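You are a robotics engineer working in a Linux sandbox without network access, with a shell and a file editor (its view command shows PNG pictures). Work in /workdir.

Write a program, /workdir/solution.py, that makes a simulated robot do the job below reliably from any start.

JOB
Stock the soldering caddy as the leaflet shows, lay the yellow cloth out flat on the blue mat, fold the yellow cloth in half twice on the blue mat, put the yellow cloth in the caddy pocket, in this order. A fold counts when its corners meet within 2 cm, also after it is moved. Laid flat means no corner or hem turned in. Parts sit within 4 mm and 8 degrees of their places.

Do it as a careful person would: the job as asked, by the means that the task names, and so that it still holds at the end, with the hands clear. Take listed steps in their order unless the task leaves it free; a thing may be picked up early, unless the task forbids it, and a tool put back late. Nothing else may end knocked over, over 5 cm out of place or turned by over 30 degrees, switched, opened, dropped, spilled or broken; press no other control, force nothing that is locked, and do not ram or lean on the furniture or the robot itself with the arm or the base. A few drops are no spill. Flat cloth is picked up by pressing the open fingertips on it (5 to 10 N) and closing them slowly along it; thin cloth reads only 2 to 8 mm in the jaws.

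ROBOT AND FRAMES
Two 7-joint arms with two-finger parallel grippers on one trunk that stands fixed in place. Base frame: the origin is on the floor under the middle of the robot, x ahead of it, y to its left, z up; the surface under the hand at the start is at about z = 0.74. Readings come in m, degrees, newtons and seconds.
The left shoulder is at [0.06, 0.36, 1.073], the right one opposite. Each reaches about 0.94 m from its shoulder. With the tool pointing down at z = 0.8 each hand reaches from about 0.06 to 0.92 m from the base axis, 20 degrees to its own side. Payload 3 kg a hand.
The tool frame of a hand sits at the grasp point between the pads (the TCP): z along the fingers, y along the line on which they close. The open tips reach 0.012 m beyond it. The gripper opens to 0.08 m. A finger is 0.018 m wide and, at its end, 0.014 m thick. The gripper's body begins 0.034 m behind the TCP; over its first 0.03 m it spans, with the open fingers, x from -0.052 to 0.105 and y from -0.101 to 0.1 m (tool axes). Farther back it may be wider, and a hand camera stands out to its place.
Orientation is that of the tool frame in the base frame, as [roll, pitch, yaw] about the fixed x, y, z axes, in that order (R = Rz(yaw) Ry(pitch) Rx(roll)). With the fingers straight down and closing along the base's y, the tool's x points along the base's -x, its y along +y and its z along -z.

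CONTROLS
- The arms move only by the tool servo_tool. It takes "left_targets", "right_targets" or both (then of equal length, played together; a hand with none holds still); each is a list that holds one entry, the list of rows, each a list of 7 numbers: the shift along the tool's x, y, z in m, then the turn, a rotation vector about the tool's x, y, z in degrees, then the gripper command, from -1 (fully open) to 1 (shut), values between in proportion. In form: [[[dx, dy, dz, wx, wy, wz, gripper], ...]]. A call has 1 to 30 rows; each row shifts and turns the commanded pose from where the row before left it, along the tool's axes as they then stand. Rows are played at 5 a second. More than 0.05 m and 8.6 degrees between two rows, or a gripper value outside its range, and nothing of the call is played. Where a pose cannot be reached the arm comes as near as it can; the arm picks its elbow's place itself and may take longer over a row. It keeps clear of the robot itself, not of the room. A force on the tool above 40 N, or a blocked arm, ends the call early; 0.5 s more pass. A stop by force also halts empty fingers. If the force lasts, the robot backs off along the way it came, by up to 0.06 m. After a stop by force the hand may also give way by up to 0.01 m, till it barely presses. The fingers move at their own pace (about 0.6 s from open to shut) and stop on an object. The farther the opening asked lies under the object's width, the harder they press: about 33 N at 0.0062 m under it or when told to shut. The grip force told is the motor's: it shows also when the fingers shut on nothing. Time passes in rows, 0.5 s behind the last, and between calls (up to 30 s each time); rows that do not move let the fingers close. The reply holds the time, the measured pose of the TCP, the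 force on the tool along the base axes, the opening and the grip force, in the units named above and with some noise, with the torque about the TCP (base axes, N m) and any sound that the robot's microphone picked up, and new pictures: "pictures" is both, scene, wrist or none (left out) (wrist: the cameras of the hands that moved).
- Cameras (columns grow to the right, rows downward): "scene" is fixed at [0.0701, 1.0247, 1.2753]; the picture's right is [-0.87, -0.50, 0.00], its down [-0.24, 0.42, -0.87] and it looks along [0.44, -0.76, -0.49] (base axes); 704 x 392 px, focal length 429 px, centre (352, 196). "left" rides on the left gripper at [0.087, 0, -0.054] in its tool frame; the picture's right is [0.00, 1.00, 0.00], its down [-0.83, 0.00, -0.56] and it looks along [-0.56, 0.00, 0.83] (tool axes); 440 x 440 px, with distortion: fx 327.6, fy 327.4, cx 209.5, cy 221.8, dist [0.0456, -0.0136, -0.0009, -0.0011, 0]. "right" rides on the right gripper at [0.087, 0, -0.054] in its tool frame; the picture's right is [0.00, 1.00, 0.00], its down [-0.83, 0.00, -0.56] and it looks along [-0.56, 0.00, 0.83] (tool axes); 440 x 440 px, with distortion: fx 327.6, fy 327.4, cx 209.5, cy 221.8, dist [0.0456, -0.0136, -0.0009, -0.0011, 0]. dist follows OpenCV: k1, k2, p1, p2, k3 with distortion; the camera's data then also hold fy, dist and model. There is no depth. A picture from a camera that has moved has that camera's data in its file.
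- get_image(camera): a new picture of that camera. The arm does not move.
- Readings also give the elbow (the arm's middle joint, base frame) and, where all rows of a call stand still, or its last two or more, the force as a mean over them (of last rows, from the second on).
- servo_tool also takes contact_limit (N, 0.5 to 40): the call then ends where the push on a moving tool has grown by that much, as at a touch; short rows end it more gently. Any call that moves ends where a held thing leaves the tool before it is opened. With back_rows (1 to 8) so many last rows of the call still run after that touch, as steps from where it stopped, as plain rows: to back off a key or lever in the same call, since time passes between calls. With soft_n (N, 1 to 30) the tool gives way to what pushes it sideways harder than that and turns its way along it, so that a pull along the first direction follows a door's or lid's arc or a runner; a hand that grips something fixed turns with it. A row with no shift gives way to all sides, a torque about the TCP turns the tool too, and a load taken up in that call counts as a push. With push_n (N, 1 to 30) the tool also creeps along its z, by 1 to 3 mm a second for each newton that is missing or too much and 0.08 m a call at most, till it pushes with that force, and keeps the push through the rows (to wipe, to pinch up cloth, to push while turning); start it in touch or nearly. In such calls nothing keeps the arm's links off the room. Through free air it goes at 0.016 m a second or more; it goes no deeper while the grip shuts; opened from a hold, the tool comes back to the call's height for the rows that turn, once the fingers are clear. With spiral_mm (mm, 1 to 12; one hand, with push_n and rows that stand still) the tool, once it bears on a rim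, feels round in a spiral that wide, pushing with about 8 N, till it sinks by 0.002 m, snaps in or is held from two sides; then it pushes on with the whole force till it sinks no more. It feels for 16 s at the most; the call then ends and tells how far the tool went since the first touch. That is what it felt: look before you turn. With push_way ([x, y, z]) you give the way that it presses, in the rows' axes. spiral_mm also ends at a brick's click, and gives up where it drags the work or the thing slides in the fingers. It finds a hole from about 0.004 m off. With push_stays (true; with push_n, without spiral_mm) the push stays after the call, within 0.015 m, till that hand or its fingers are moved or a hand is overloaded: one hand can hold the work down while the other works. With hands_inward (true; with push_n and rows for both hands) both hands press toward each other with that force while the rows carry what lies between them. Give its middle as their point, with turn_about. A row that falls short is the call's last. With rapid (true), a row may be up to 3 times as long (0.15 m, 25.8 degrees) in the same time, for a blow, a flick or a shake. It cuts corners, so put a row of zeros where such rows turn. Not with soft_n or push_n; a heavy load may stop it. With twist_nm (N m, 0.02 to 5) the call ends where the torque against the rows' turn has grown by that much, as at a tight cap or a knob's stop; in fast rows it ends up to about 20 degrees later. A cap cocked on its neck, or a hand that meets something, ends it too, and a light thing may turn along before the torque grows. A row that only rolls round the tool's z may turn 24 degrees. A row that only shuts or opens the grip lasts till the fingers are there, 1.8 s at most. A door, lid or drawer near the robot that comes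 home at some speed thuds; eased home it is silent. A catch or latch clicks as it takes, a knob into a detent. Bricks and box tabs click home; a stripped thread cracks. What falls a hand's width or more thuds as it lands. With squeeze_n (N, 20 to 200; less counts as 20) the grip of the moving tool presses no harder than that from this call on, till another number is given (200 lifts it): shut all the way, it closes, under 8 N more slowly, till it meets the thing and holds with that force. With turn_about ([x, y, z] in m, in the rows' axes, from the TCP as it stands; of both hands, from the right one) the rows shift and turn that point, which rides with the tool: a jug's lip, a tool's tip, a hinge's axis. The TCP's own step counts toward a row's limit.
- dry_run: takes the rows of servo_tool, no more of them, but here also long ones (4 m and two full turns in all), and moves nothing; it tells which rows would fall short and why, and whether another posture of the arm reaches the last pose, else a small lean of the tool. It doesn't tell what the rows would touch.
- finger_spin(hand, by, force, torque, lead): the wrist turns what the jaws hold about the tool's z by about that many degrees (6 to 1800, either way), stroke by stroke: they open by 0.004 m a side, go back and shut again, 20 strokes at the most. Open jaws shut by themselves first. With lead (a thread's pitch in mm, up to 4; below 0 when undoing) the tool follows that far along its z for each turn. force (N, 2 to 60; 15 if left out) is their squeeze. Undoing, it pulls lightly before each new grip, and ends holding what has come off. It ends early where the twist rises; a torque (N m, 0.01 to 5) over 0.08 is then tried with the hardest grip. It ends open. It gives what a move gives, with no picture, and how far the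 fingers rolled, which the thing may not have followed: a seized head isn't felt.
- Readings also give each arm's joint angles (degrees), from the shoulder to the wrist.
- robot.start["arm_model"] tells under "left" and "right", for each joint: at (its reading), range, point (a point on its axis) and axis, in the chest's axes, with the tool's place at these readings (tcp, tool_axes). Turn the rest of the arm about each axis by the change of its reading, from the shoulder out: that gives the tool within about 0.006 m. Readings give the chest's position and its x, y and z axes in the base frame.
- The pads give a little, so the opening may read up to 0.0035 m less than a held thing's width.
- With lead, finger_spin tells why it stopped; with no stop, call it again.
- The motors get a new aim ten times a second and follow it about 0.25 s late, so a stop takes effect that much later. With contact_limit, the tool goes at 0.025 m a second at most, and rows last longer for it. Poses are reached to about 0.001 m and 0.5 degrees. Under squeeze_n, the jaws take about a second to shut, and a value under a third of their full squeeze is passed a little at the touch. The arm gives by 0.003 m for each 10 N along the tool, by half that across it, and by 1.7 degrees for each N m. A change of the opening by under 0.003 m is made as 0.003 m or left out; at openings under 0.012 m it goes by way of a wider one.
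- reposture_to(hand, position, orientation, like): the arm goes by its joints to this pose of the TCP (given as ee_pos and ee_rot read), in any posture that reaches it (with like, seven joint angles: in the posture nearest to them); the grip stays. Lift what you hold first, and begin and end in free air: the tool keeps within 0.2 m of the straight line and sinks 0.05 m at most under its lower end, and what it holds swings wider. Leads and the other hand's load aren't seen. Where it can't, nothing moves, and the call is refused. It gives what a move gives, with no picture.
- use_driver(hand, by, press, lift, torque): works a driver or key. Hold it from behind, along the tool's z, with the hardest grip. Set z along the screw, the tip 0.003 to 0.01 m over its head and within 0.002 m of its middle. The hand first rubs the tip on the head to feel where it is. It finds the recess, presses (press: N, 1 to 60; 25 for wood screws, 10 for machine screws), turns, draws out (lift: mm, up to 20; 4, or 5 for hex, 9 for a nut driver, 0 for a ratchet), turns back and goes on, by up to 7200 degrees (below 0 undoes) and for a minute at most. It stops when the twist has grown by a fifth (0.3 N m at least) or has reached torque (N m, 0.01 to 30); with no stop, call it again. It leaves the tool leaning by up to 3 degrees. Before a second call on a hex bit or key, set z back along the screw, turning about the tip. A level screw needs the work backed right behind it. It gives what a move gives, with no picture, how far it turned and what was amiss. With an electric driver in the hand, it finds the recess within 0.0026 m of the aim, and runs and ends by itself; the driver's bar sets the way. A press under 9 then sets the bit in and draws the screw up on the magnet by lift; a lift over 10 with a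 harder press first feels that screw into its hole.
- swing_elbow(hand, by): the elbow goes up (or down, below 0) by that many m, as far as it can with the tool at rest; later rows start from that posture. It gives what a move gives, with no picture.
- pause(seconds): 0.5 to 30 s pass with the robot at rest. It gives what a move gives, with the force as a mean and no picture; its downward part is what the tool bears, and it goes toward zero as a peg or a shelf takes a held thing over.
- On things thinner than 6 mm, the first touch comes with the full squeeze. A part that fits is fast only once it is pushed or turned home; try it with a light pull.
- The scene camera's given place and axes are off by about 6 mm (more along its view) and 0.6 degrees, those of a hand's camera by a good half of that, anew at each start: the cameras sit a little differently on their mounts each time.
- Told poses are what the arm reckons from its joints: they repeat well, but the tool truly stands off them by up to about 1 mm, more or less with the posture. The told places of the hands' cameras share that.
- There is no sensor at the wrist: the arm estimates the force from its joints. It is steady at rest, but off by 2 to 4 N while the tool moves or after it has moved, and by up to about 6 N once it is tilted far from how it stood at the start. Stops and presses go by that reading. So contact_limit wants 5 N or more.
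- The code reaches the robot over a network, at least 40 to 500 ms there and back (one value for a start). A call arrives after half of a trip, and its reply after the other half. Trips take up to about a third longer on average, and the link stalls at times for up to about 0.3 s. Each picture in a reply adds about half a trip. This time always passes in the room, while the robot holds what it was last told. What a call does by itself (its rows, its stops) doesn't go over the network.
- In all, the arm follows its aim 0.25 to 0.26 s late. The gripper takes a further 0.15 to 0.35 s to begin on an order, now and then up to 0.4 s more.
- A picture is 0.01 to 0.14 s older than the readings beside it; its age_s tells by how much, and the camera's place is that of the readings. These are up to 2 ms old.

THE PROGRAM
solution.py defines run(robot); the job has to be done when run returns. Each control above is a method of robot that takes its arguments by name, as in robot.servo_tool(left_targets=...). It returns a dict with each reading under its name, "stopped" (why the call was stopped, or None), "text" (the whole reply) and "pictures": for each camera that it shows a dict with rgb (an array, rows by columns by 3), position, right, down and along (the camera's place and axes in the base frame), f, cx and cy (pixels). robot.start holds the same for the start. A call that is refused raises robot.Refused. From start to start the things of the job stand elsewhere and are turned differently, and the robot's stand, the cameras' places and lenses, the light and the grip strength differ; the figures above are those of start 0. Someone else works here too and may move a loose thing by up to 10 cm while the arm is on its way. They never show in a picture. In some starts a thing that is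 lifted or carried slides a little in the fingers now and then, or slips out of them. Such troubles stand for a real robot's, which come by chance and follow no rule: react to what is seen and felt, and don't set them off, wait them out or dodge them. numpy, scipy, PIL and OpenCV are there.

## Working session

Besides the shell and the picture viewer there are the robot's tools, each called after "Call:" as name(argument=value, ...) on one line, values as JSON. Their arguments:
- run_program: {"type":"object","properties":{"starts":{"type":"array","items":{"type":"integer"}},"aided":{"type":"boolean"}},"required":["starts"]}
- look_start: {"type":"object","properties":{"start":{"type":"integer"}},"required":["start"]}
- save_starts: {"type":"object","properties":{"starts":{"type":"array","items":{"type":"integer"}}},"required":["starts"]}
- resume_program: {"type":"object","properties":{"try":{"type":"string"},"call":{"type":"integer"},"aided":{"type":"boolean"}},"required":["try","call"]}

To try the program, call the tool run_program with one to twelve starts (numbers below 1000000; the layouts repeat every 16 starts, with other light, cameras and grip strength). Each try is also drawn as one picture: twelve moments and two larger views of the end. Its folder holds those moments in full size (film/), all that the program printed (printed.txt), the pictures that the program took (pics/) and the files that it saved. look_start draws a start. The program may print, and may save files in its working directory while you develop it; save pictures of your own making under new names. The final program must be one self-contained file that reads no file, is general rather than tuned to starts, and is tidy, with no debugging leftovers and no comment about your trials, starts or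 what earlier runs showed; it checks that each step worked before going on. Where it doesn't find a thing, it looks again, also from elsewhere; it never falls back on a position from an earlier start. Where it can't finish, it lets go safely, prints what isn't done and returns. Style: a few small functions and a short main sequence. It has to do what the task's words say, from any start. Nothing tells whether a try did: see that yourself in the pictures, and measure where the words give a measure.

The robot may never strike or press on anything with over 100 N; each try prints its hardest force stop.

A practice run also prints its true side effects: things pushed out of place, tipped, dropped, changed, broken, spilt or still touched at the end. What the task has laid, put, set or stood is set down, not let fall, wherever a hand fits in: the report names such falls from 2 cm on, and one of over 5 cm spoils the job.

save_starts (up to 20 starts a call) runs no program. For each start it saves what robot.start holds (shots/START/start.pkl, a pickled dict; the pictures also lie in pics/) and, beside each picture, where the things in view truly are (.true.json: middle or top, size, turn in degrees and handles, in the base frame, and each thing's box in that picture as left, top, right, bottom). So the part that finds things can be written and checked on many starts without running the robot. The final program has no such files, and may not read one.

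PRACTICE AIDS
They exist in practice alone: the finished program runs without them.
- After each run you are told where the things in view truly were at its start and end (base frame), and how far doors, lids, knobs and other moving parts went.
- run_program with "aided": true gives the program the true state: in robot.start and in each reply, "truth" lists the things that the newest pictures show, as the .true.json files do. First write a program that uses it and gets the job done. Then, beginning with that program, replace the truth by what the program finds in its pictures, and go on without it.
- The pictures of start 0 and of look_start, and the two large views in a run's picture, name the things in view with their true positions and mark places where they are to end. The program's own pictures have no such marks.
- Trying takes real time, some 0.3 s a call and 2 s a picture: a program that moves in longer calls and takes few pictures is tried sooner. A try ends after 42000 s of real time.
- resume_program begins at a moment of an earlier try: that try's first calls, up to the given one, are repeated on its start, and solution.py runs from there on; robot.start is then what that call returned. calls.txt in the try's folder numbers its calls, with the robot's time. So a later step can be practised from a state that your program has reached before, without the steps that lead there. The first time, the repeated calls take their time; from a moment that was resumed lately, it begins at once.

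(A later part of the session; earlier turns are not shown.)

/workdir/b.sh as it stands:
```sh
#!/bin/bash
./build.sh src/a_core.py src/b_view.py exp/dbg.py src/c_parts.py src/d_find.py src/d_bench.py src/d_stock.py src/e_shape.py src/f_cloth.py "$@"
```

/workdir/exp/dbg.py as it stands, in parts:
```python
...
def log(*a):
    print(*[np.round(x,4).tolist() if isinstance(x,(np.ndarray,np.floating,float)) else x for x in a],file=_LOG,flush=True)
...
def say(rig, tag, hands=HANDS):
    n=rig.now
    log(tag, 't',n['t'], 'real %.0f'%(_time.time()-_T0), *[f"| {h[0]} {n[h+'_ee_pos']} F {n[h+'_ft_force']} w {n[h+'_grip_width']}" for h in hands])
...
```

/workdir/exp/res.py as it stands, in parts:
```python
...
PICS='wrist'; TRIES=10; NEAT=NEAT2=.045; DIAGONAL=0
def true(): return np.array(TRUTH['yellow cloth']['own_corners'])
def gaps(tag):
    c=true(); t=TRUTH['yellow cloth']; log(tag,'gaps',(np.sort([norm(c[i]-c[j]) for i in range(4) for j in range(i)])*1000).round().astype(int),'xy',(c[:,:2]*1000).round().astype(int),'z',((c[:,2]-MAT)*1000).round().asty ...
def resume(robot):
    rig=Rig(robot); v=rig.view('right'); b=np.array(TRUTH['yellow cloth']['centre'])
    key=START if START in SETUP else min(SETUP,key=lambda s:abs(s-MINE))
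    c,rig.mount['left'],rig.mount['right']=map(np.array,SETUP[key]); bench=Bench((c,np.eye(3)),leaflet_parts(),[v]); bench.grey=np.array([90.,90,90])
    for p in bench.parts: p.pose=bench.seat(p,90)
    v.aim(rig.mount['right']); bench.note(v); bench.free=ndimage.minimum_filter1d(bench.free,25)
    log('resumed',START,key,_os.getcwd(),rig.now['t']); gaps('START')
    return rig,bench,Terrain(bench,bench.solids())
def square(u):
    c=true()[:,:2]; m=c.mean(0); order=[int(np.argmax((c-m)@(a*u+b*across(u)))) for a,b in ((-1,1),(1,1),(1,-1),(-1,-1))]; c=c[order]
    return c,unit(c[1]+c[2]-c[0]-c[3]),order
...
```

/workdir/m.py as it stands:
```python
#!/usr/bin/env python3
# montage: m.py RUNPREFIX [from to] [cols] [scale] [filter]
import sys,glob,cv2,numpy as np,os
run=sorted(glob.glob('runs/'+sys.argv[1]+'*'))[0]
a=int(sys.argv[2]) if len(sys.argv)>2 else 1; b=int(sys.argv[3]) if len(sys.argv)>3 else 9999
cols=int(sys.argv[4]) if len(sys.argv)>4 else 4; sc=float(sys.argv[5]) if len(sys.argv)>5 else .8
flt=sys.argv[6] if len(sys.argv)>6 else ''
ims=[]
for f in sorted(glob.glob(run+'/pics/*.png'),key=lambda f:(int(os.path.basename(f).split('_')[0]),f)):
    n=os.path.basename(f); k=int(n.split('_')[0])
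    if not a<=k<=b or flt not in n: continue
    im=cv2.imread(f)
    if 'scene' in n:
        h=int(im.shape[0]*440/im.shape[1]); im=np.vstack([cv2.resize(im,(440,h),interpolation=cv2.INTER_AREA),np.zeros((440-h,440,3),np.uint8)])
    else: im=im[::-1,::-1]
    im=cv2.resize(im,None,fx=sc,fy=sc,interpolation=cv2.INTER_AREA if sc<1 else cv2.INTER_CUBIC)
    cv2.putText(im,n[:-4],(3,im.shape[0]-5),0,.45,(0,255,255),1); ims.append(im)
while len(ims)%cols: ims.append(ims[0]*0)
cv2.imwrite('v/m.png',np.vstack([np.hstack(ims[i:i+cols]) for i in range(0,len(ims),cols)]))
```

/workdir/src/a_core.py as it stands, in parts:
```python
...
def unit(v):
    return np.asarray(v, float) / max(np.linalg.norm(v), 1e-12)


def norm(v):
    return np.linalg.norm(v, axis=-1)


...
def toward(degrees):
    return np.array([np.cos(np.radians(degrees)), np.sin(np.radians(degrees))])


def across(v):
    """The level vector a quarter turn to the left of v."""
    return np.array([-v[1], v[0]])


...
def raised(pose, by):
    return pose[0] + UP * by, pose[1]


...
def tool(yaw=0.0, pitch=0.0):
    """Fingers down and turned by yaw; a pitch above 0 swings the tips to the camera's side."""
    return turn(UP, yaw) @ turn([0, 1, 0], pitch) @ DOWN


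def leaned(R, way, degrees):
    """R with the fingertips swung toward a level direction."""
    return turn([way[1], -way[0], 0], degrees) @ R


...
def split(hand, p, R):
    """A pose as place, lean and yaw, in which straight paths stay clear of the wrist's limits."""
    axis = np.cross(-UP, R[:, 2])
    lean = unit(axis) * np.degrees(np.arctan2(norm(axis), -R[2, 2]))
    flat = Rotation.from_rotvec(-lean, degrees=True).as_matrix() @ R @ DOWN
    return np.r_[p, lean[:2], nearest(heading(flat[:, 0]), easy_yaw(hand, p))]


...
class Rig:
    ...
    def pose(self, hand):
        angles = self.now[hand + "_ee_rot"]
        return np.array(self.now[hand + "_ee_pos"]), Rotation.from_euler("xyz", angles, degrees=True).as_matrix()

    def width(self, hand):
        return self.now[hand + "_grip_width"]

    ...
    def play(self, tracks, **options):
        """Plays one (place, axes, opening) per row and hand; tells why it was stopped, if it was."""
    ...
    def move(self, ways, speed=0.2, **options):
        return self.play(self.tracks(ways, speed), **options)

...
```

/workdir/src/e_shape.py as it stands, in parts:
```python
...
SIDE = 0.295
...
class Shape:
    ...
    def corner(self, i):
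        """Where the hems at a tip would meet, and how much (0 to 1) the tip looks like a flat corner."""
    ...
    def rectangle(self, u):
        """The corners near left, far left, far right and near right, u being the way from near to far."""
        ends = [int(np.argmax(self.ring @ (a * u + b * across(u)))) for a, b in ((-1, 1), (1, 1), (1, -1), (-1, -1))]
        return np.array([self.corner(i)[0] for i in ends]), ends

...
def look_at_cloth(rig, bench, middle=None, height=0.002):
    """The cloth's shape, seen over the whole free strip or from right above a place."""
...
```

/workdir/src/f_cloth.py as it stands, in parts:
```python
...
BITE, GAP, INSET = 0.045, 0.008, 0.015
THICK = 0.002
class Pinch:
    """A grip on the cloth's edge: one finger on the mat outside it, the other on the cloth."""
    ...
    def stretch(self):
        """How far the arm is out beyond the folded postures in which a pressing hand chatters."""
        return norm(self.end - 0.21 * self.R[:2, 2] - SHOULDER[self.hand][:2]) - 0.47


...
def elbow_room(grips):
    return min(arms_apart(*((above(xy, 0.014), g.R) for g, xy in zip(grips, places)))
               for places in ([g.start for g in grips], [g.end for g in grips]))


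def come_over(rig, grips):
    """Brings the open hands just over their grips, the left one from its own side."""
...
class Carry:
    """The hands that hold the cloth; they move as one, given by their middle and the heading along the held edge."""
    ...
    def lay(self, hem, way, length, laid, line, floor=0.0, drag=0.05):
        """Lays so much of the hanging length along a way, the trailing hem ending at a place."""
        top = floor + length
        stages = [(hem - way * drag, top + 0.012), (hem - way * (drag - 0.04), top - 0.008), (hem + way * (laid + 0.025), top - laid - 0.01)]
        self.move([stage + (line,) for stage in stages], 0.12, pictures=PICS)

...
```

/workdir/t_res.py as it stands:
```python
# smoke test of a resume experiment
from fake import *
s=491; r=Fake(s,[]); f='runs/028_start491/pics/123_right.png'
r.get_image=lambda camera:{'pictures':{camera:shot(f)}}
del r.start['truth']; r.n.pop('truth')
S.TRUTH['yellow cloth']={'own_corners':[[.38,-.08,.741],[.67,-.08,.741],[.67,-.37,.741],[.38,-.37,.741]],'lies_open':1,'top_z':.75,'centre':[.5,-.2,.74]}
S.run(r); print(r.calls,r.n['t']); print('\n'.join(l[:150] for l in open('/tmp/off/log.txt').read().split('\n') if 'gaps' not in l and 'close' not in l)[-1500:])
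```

```bash
cd /workdir
for r in runs/029* runs/030*; do echo $r; sed -E 's/ F \[[^]]*\]//g; s/, /,/g; s/\| ([lr]) \[[^]]*\]/\1/g' $r/log.txt | grep -v "^close" | cut -c1-170; done; ./m.py 029 0 999 8 .52
```

```text
runs/029_start491
resumed 491 491 /workdir/runs/029_start491 243.0
START gaps [272,288,290,292,389,419] xy [[694,-361],[690,-89],[399,-64],[404,-352]] z [1,1,1,14] top 17 open 0.98
[np.float64(0.19480862167844792),np.float64(0.02072976587330272)] [2,1,0,3]
pressed t 254.6 real 1250 l w 0.0521 r w 0.0521
  torque [[0.09,0.64,0.02],[-0.33,0.31,0.2]]
closing gaps [269,277,283,294,384,410] xy [[683,-364],[688,-87],[406,-62],[414,-356]] z [1,1,1,14] top 17 open 0.94
  STOP 259.1 stopped in row 3 (right hand): the force on the tool passed its limit at 51 N (the readings are from after the stop); the commanded pose is now the me
closing gaps [258,276,281,294,381,403] xy [[677,-365],[685,-84],[410,-63],[419,-357]] z [1,1,1,14] top 20 open 0.91
closing gaps [249,266,285,294,378,397] xy [[672,-365],[679,-80],[413,-64],[423,-358]] z [1,1,1,14] top 17 open 0.89
ridge t 263.8 real 1324 l w 0.0024 r w 0.0026
ridge gaps [242,243,287,293,370,386] xy [[668,-365],[676,-78],[434,-58],[427,-351]] z [1,1,1,14] top 16 open 0.84
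hanging gaps [31,36,263,284,292,312] xy [[442,-359],[438,-75],[446,-47],[414,-337]] z [23,16,28,15] top 154 open 0.1
laid gaps [24,29,269,290,292,312] xy [[479,-361],[490,-72],[499,-50],[467,-340]] z [2,19,14,18] top 45 open 0.43
down gaps [27,27,270,290,293,312] xy [[495,-361],[507,-72],[519,-50],[488,-341]] z [2,20,11,18] top 24 open 0.46
released gaps [23,27,270,290,291,310] xy [[497,-361],[508,-71],[519,-52],[489,-340]] z [3,19,11,18] top 19 open 0.5
ONCE gaps [23,27,270,290,291,310] xy [[497,-361],[508,-71],[519,-52],[489,-340]] z [3,19,11,18] top 19 open 0.5
[[0.5203,-0.0515],[0.6497,-0.0699],[0.6281,-0.3624],[0.4927,-0.3598]]
0.1076 -4.2227
pressed t 286.6 real 1439 r w 0.06
  torque [[-0.36,0.29,-0.13]]
closing gaps [24,26,266,285,289,307] xy [[497,-361],[511,-73],[524,-55],[496,-339]] z [3,20,10,17] top 20 open 0.49
closing gaps [26,30,260,275,287,301] xy [[502,-360],[515,-74],[532,-61],[503,-334]] z [2,22,8,17] top 29 open 0.46
ridge t 294.0 real 1510 r w 0.0026
ridge gaps [21,39,251,261,288,297] xy [[506,-360],[514,-73],[530,-64],[506,-324]] z [2,20,9,16] top 35 open 0.45
hanging gaps [23,31,36,56,75,80] xy [[587,-212],[555,-139],[578,-138],[563,-166]] z [1,9,6,22] top 154 open 0.15
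laid gaps [30,37,52,55,83,88] xy [[588,-214],[554,-138],[589,-126],[558,-168]] z [2,2,6,3] top 50 open 0.2
down gaps [33,42,42,54,76,79] xy [[588,-214],[558,-143],[587,-138],[559,-184]] z [1,17,2,7] top 45 open 0.22
released gaps [30,42,43,54,77,79] xy [[588,-214],[560,-142],[586,-137],[559,-184]] z [2,17,2,7] top 44 open 0.23
TWICE gaps [30,42,43,54,77,79] xy [[588,-214],[560,-142],[586,-137],[559,-184]] z [2,17,2,7] top 44 open 0.23
END t 307.1 real 1608 l w 0.0799 r w 0.0799
runs/030_start483
resumed 483 483 /workdir/runs/030_start483 221.0
START gaps [277,288,292,292,401,411] xy [[342,-424],[319,-133],[595,-113],[633,-398]] z [11,5,20,1] top 20 open 0.98
[np.float64(0.17174670765411248),np.float64(-0.042985747226652105)] [1,2,3,0]
  STOP 232.1 stopped in row 7 (right hand): the force on the tool passed its limit at 84 N (the readings are from after the stop); the commanded pose is now the me
pressed t 232.1 real 1137 l w 0.052 r w 0.051
  torque [[-0.04,0.09,0.03],[-0.05,0.14,-0.08]]
closing gaps [269,279,290,296,395,407] xy [[350,-425],[324,-130],[592,-113],[628,-400]] z [12,5,20,1] top 20 open 0.96
closing gaps [255,267,288,297,383,400] xy [[360,-427],[326,-132],[580,-113],[625,-397]] z [12,6,20,1] top 20 open 0.92
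ridge t 242.5 real 1240 l w 0.0024 r w 0.0025
ridge gaps [249,263,288,296,381,395] xy [[362,-426],[329,-132],[577,-112],[623,-396]] z [12,6,20,1] top 20 open 0.9
hanging gaps [8,33,284,287,289,292] xy [[357,-422],[334,-134],[366,-130],[362,-417]] z [14,9,14,10] top 154 open 0.1
laid gaps [10,10,289,291,293,295] xy [[411,-420],[383,-126],[388,-130],[410,-418]] z [14,9,1,4] top 44 open 0.45
down gaps [9,11,292,293,294,295] xy [[431,-418],[405,-124],[404,-125],[427,-416]] z [13,12,1,5] top 23 open 0.48
released gaps [9,11,292,293,294,295] xy [[432,-418],[406,-124],[406,-125],[428,-416]] z [13,12,1,5] top 15 open 0.5
  SHORT 257.2 {'left': [0.002,-0.001,0.003,0.246,0.373,0.001]}
ONCE gaps [9,11,292,293,294,295] xy [[432,-418],[406,-124],[406,-125],[428,-416]] z [13,12,1,5] top 15 open 0.5
[[0.4047,-0.1243],[0.55,-0.1114],[0.5734,-0.4034],[0.4284,-0.4172]]
0.0222 4.5668
pressed t 268.4 real 1370 r w 0.0601
  torque [[-0.28,0.06,0.04]]
closing gaps [11,11,286,289,291,293] xy [[437,-413],[412,-128],[408,-124],[429,-416]] z [13,10,1,6] top 16 open 0.49
  STOP 274.3 stopped in row 8 (right hand): the held thing left the tool; the commanded pose is now the measured one
closing gaps [17,22,258,271,280,293] xy [[442,-402],[416,-145],[411,-124],[432,-416]] z [9,7,1,7] top 48 open 0.45
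ridge t 276.2 real 1458 r w 0.0047
ridge gaps [20,25,254,269,278,293] xy [[445,-400],[419,-147],[413,-124],[433,-416]] z [9,9,1,7] top 40 open 0.43
hanging gaps [16,51,58,74,107,123] xy [[481,-219],[483,-145],[487,-161],[499,-267]] z [3,1,1,7] top 153 open 0.16
laid gaps [34,40,52,75,91,111] xy [[484,-232],[473,-182],[495,-158],[499,-269]] z [3,12,1,1] top 59 open 0.18
down gaps [34,40,66,81,84,110] xy [[486,-237],[466,-215],[517,-159],[500,-267]] z [2,29,1,8] top 58 open 0.19
released gaps [34,37,67,79,85,110] xy [[485,-237],[462,-212],[518,-159],[500,-267]] z [2,17,1,8] top 56 open 0.2
TWICE gaps [34,37,67,79,85,110] xy [[485,-237],[462,-212],[518,-159],[500,-267]] z [2,17,1,8] top 56 open 0.2
END t 289.3 real 1575 l w 0.0775 r w 0.08
```

View /workdir/v/m.png

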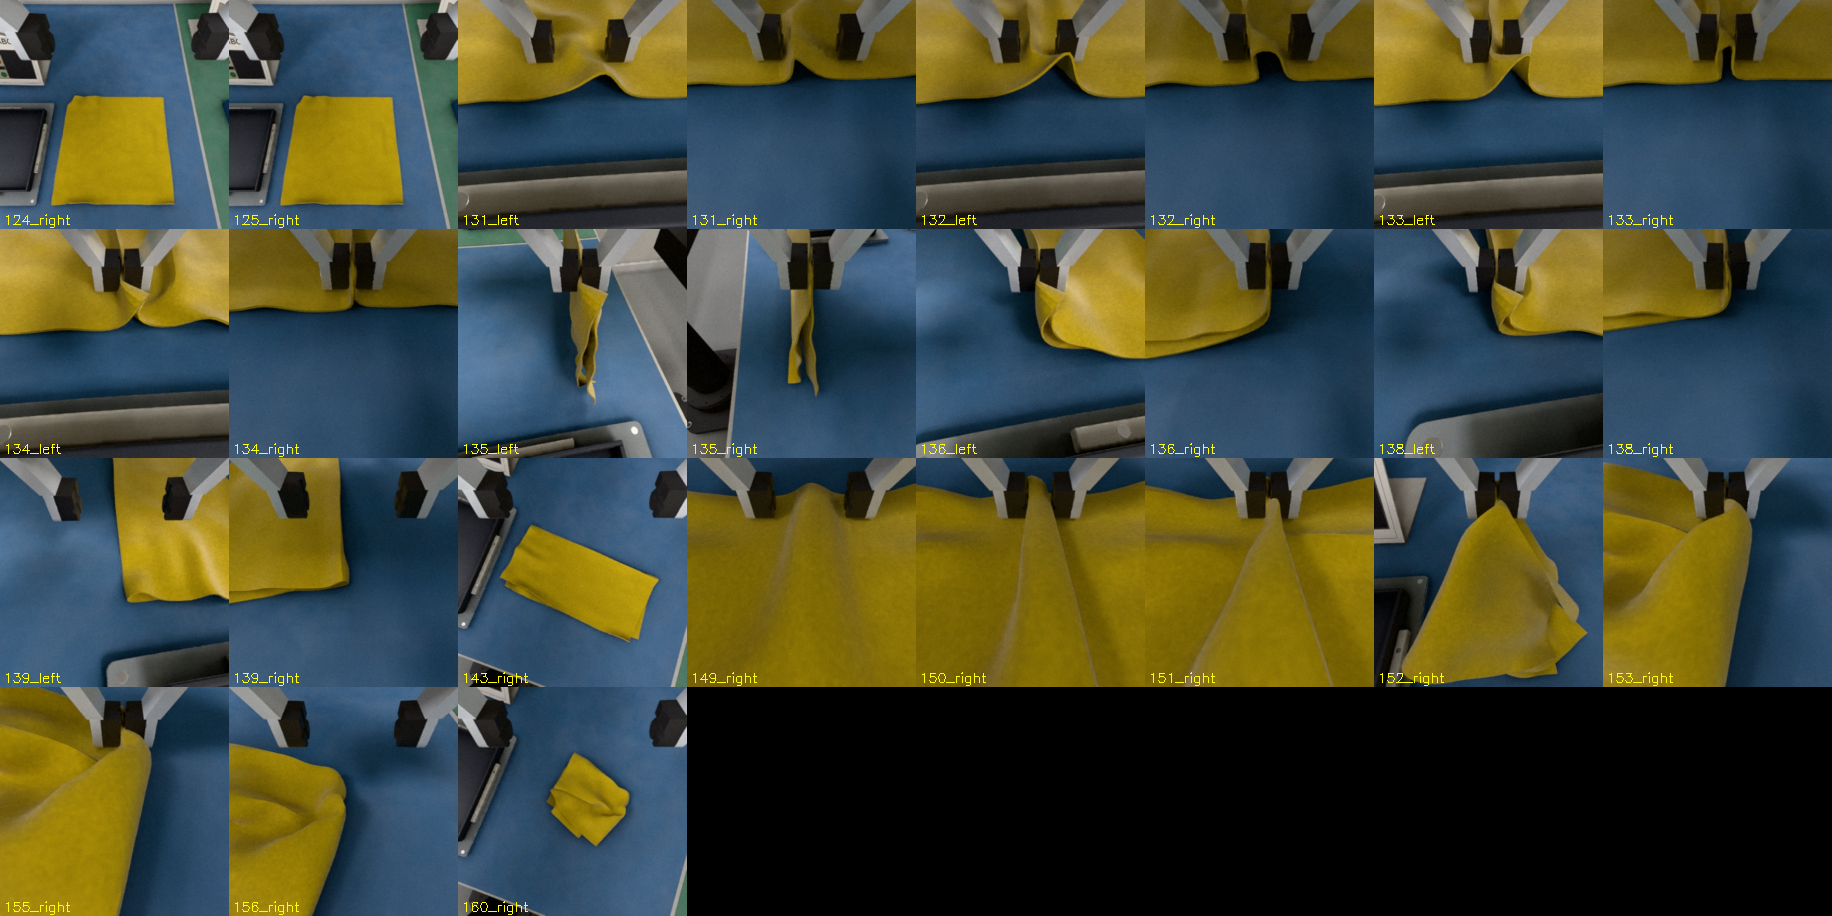

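```bash
cd /workdir && python3 - <<'E'
import glob,os,cv2,numpy as np
rows=[]
for s in (450,454,483):
    fs=sorted(glob.glob(f'runs/028_start{s}/pics/*.png'),key=lambda f:(int(os.path.basename(f).split('_')[0]),f))
    nums=sorted({int(os.path.basename(f).split('_')[0]) for f in fs})
    both=[n for n in nums if sum(os.path.basename(f).startswith(f'{n:03d}_') for f in fs)==2][-3:]
    pre=max(n for n in nums if n<both[0]); post=min(n for n in nums if n>both[-1])
    sel=[f for f in fs if int(os.path.basename(f).split('_')[0]) in both+[pre,post]]
    ims=[]
    for f in sel:
        im=cv2.imread(f)[::-1,::-1]; im=cv2.resize(im,None,fx=.8,fy=.8,interpolation=cv2.INTER_AREA)[:300].copy(); cv2.putText(im,f'{s} '+os.path.basename(f)[:-4],(3,295),0,.45,(0,0,255),1); ims.append(im)
    rows+=[np.hstack(ims[:4]),np.hstack(ims[4:8])]
cv2.imwrite('v/m.png',np.vstack(rows))
E
```

```text
(no output)
```

View /workdir/v/m.png

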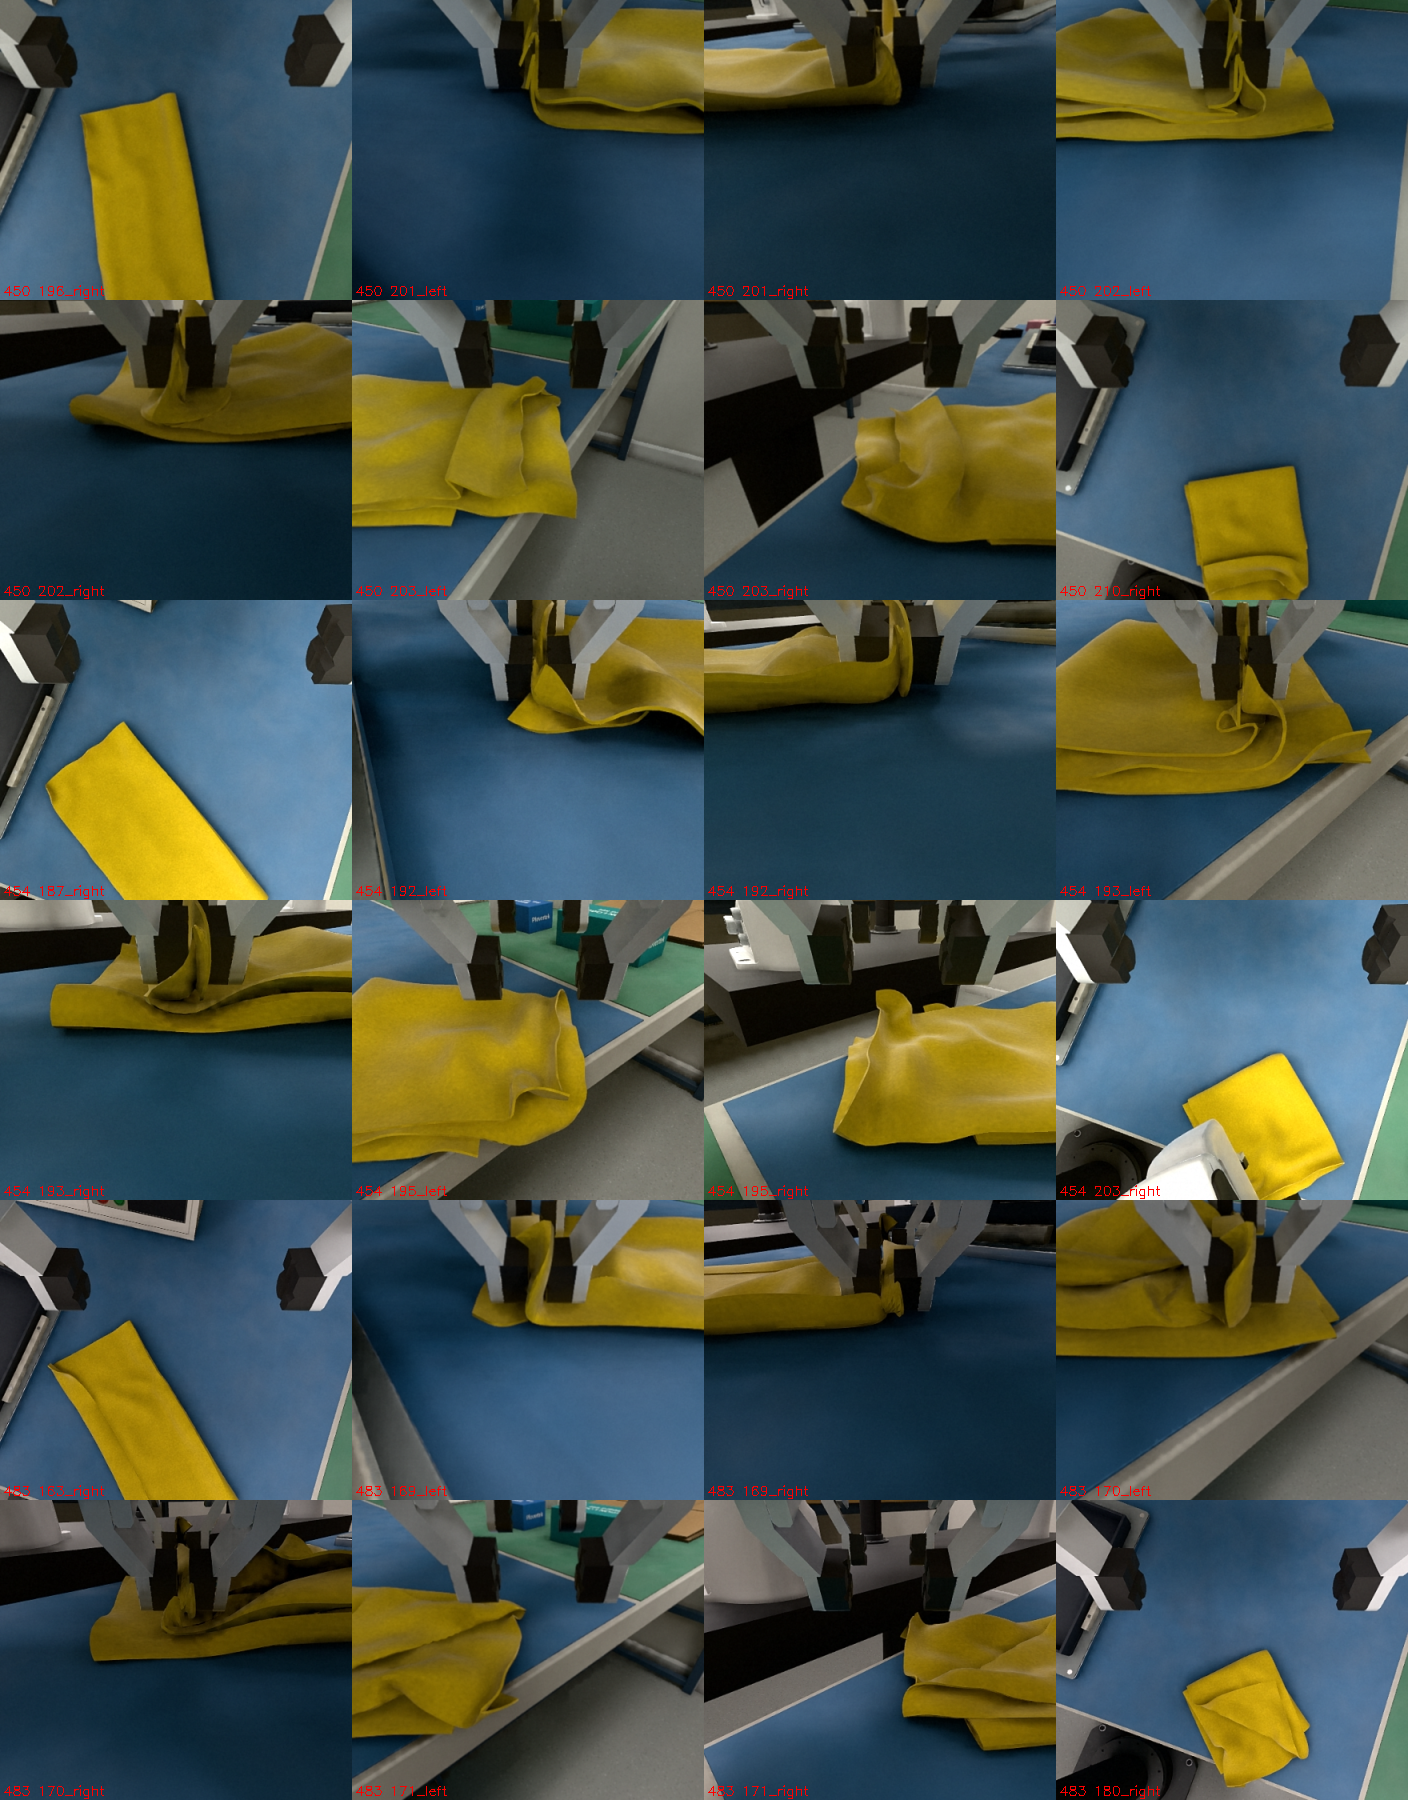

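```bash
cd /workdir
sed -i "s/bench=Bench((c,np.eye(3)),leaflet_parts(),\[v\])/import warnings; warnings.simplefilter('ignore'); bench=Bench((c,np.eye(3)),leaflet_parts(),[v])/" exp/res.py
cat > exp/r2.py <<'E'
OFF=.013; U2=50
def ridge(hand,point,normal,to_partner,layers=1,wide=.052,lean=None):
    g=Pinch(hand,point,normal,to_partner,layers,wide-GAP)
    if lean is not None: g.upright=leaned(tool(g.yaw),toward(g.yaw),lean)
    g.R=g.upright; g.start=g.end=point; return g
def pinch_ridge(rig,grips):
    hands=[g.hand for g in grips]; floor=THICK*grips[0].layers*2
    log('over',come_over(rig,grips))
    rig.play({h:[(*rig.pose(h),rig.opening[h])]*7 for h in hands},push_n=7,squeeze_n=200,pictures=PICS); say(rig,'pressed',hands); log('  torque',[rig.now[h+'_ft_torque'] for h in hands])
    for lo in (grips[0].bite-.012,.006+floor):
      for attempt in range(3):
        wide=min(grips[0].bite+GAP,max(rig.width(h) for h in hands)); op=np.r_[wide,np.arange(wide-.004,lo+.001,-.004),lo,lo]
        stop=rig.play({h:[(*rig.pose(h),o) for o in op] for h in hands},push_n=7,pictures=PICS); gaps('closing')
        if not stop or max(rig.width(h) for h in hands)<lo+.008: break
    rig.play({h:[(*raised(rig.pose(h),.001),0)]*4 for h in hands},pictures=PICS); say(rig,'ridge',hands); gaps('ridge')
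def drape(rig,grips,hem,way,length,line):
    carry=Carry(rig,grips); m=carry.start; to=hem-way*.05
    carry.move([(m,.04,carry.line),(m,length*.7,carry.line),(m,length+.025,carry.line)]+[(m+(to-m)*s,length+.025,carry.line+(line-carry.line)*s) for s in (.33,.67,1,1,1)],.12,pictures=PICS); gaps('hanging')
    carry.lay(hem-way*.01,way,length,length-.04,line,0,.04); gaps('laid')
    carry.move([(hem+way*(length+.002),.004*grips[0].layers+.004,line)],.08,pictures=PICS); gaps('down')
    P={h:rig.pose(h) for h in carry.hands}
    rig.play({h:[(p+np.r_[way*s,z],R,o) for s,z,o in ((.005,0,.02),(.012,0,.04),(.02,0,.05),(.02,0,.05),(.02,.02,.05),(.02,.05,.05))] for h,(p,R) in P.items()},pictures=PICS); gaps('released')
def run(robot):
    rig,bench,terrain=resume(robot)
    c,u,order=square(toward(0)); v=across(u); L,R=(c[0]+c[1])/2-v*.016-u*OFF/2,(c[2]+c[3])/2+v*.016-u*OFF/2
    if START==483: L=L+u*.006
    grips=[ridge('left',L,u,R-L),ridge('right',R,u,L-R)]; log([g.stretch() for g in grips],order)
    pinch_ridge(rig,grips)
    mid=np.array([.5,bench.corner[1]-.19]); u=toward(U2); v=across(u)
    drape(rig,grips,mid+v*SIDE/4,-v,SIDE/2-.026,U2)
    shape=look_at_cloth(rig,bench,mid,.006); gaps('ONCE')
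    c=true()[order,:2]; log('lower-top',(c[[1,2]]-c[[0,3]])@np.c_[v,u])
    Q=shape.rectangle(u)[0]; log(Q); u=unit(c[1]-c[2]); v=across(u); L=c[1:3].mean(0)
    i=int(np.argmax((shape.ring-L)@v-9*(abs((shape.ring-L)@u)>.01))); log('hem bow',(shape[i]-L)@v)
    j=int(np.argmax(-(shape.ring-L)@v-9*(abs((shape.ring-L)@u)>.01))); R=L+v*((shape[j]-L)@v+.009); L=L+v*((shape[i]-L)@v-.008)
    grips=[ridge('left',L,u,R-L,1,.06,18),ridge('right',R,u,L-R,2,.06,22)]; log(norm(L-R),[g.stretch() for g in grips],elbow_room(grips))
    pinch_ridge(rig,grips); grips[0].layers=2
    u=toward(20); drape(rig,grips,mid-u*SIDE/4,u,SIDE/2-.03,110)
    shape=look_at_cloth(rig,bench,mid,.008); gaps('TWICE'); say(rig,'END')
E
./b.sh exp/res.py exp/r2.py && python3 t_res.py | tail -8; cat > lr.sh <<'E'
#!/bin/bash
for r in runs/$1*; do sed -E 's/ F \[[^]]*\]//g; s/, /,/g; s/\| ([lr]) \[[^]]*\]/\1/g; s/np.float64\((-?[0-9]\.[0-9]{3})[0-9]*\)/\1/g' $r/log.txt | grep -v -E "^close |unwind|${2:-^xxx}" | cut -c1-170; done
E
chmod +x lr.sh
```

```text
1625 solution.py
hem bow 0.268
0.2733 [np.float64(0.18075721116965426), np.float64(0.24477416320517265)] 0.0965
over True
pressed t 46.6 real 1 | l [0.41, -0.225, 0.7642] F [0.0, 0.0, 0.0] w 0.06 | r [0.6832, -0.225, 0.7665] F [0.0, 0.0, 0.0] w 0.06
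  torque [[0.0, 0.0, 0.0], [0.0, 0.0, 0.0]]
ridge t 52.9 real 1 | l [0.41, -0.225, 0.7652] F [0.0, 0.0, 0.0] w 0.002 | r [0.6832, -0.225, 0.7675] F [0.0, 0.0, 0.0] w 0.002
END t 71.8 real 1 | l [0.5298, 0.3904, 1.02] F [0.0, 0.0, 0.0] w 0.08 | r [0.5484, -0.202, 1.0215] F [0.0, 0.0, 0.0] w 0.08
```

Call:
resume_program(try="028_start483", call=90, aided=true)

```text
start 483: the program ran to its end; ended at 310 s after 35 calls; force stops 6, the hardest at 86 N; side effects: none; picture: runs/031_start483/film.png
truly, at the start (base frame, m): cleaner bottle middle [0.581, 0.386, 0.796], turned -90.0 degrees; flux bottle middle [0.676, 0.287, 0.754], turned 89.0 degrees; solder paste jar middle [0.514, 0.46, 0.757], turned 4.0 degrees; solder tube middle [0.579, 0.439, 0.779], turned 136.0 degrees; tip tinner pot middle [0.454, 0.431, 0.764], turned -66.0 degrees; solder mask bottle middle [0.436, 0.347, 0.786], turned -58.0 degrees; swab box middle [0.502, 0.327, 0.788], turned 70.0 degrees; braid box middle [0.372, 0.38, 0.776], turned -116.0 degrees; yellow cloth middle [0.447, -0.254, 0.762], its own corners [[0.544, -0.235, 0.741], [0.485, -0.3, 0.741], [0.408, -0.291, 0.741], [0.458, -0.149, 0.76]], 22% lying open; blue mat top [0.695, 0.095, 0.74], turned 90.0 degrees; caddy pocket top [0.485, 0.041, 0.754], turned -90.0 degrees; soldering caddy middle [0.485, 0.104, 0.761], turned -90.0 degrees; caddy board middle [0.485, 0.17, 0.75], turned -90.0 degrees; caddy leaflet middle [0.793, -0.002, 0.873], turned -83.0 degrees
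truly, at the end (base frame, m): cleaner bottle middle [0.581, 0.386, 0.796], turned -90.0 degrees; flux bottle middle [0.676, 0.287, 0.754], turned 89.0 degrees; solder paste jar middle [0.514, 0.46, 0.757], turned 4.0 degrees; solder tube middle [0.579, 0.439, 0.779], turned 136.0 degrees; tip tinner pot middle [0.454, 0.431, 0.764], turned -66.0 degrees; solder mask bottle middle [0.436, 0.347, 0.786], turned -58.0 degrees; swab box middle [0.502, 0.327, 0.788], turned 70.0 degrees; braid box middle [0.372, 0.38, 0.776], turned -116.0 degrees; yellow cloth middle [0.469, -0.191, 0.753], its own corners [[0.486, -0.104, 0.751], [0.486, -0.089, 0.741], [0.493, -0.111, 0.741], [0.452, -0.316, 0.741]], 24% lying open; blue mat top [0.695, 0.095, 0.74], turned 90.0 degrees; caddy pocket top [0.485, 0.041, 0.754], turned -90.0 degrees; soldering caddy middle [0.485, 0.104, 0.761], turned -90.0 degrees; caddy board middle [0.485, 0.17, 0.75], turned -90.0 degrees; caddy leaflet middle [0.797, -0.001, 0.873], turned -82.0 degrees; servo box middle [0.585, -0.61, 0.757], turned -87.0 degrees
truly, parts that move: brown carton left bottom flap turns from 90 (shut) to 0 (open) degrees: 0 at the start, 0 to 0 on the way, 0 at the end; brown carton front bottom flap turns from 90 (shut) to 0 (open) degrees: 0 at the start, 0 to 0 on the way, 0 at the end
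```

```bash
cd /workdir; ./lr.sh 031 "^closing"; ./m.py 031 120 999 8 .52
```

```text
resumed 483 483 /workdir/runs/031_start483 221.0
START gaps [277,288,292,292,401,411] xy [[342,-424],[319,-133],[595,-113],[633,-398]] z [11,5,20,1] top 20 open 0.98
[0.168,-0.048] [1,2,3,0]
over True
  STOP 233.2 stopped in row 7 (right hand): the force on the tool passed its limit at 86 N (the readings are from after the stop); the commanded pose is now the me
pressed t 233.2 real 32 l w 0.052 r w 0.051
  torque [[0.36,0.02,-0.02],[0.15,0.27,0.02]]
  STOP 235.1 stopped in row 3 (right hand): the force on the tool passed its limit at 73 N (the readings are from after the stop); the commanded pose is now the me
  STOP 237.3 stopped in row 4 (right hand): the force on the tool passed its limit at 47 N (the readings are from after the stop); the commanded pose is now the me
  STOP 239.2 stopped in row 4 (right hand): the force on the tool passed its limit at 73 N (the readings are from after the stop); the commanded pose is now the me
  STOP 241.7 stopped in row 2 (right hand): the force on the tool passed its limit at 53 N (the readings are from after the stop); the commanded pose is now the me
ridge t 243.2 real 112 l w 0.0024 r w 0.0
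ridge gaps [250,287,290,296,390,403] xy [[344,-424],[328,-128],[577,-112],[632,-393]] z [12,6,21,1] top 21 open 0.94
hanging gaps [44,225,249,261,273,274] xy [[363,-298],[449,-65],[492,-58],[588,-298]] z [9,32,40,1] top 160 open 0.46
laid gaps [23,218,221,229,265,282] xy [[370,-293],[547,-73],[533,-84],[588,-298]] z [14,15,1,1] top 43 open 0.43
down gaps [18,200,209,217,252,265] xy [[372,-284],[555,-92],[546,-102],[588,-298]] z [16,13,1,1] top 42 open 0.39
released gaps [16,199,209,217,251,265] xy [[372,-282],[556,-92],[547,-103],[588,-298]] z [17,8,1,1] top 41 open 0.4
ONCE gaps [16,199,209,217,251,265] xy [[372,-282],[556,-92],[547,-103],[588,-298]] z [17,8,1,1] top 41 open 0.4
lower-top [[-0.0002,-0.0142],[-0.1758,0.1266]]
[[0.3687,-0.2826],[0.554,-0.0932],[0.6477,-0.2012],[0.4644,-0.3162]]
hem bow 0.1905
0.2497 [0.196,0.207] 0.0996
  SHORT 274.2 {'left': [0.001,-0.0,-0.0,0.029,-0.096,0.026],'right': [0.001,0.001,0.01,1.025,-5.405,0.041]}
  STOP 275.2 stopped in row 1 (right hand): the force on the tool passed its limit at 49 N (the readings are from after the stop); the commanded pose is now the me
over False
pressed t 277.1 real 246 l w 0.0594 r w 0.06
  torque [[-0.07,0.01,-0.01],[0.16,-0.56,0.05]]
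  STOP 283.1 stopped in row 10 (left hand): the held thing left the tool; the commanded pose is now the measured one
ridge t 285.3 real 295 l w 0.0027 r w 0.0
ridge gaps [16,199,208,233,241,256] xy [[359,-254],[557,-92],[547,-103],[588,-298]] z [8,6,1,1] top 41 open 0.37
hanging gaps [37,205,206,206,231,247] xy [[322,-166],[456,-110],[493,-114],[452,-316]] z [148,4,1,1] top 166 open 0.33
laid gaps [31,36,51,206,210,221] xy [[460,-113],[470,-96],[496,-111],[452,-316]] z [37,7,1,1] top 54 open 0.24
down gaps [22,23,23,210,215,230] xy [[484,-104],[491,-89],[497,-111],[452,-316]] z [17,1,1,1] top 41 open 0.23
released gaps [14,18,23,209,215,230] xy [[486,-104],[486,-89],[493,-111],[452,-316]] z [11,1,1,1] top 43 open 0.24
TWICE gaps [14,18,23,209,215,230] xy [[486,-104],[486,-89],[493,-111],[452,-316]] z [11,1,1,1] top 43 open 0.24
END t 310.1 real 396 l w 0.08 r w 0.0795
```

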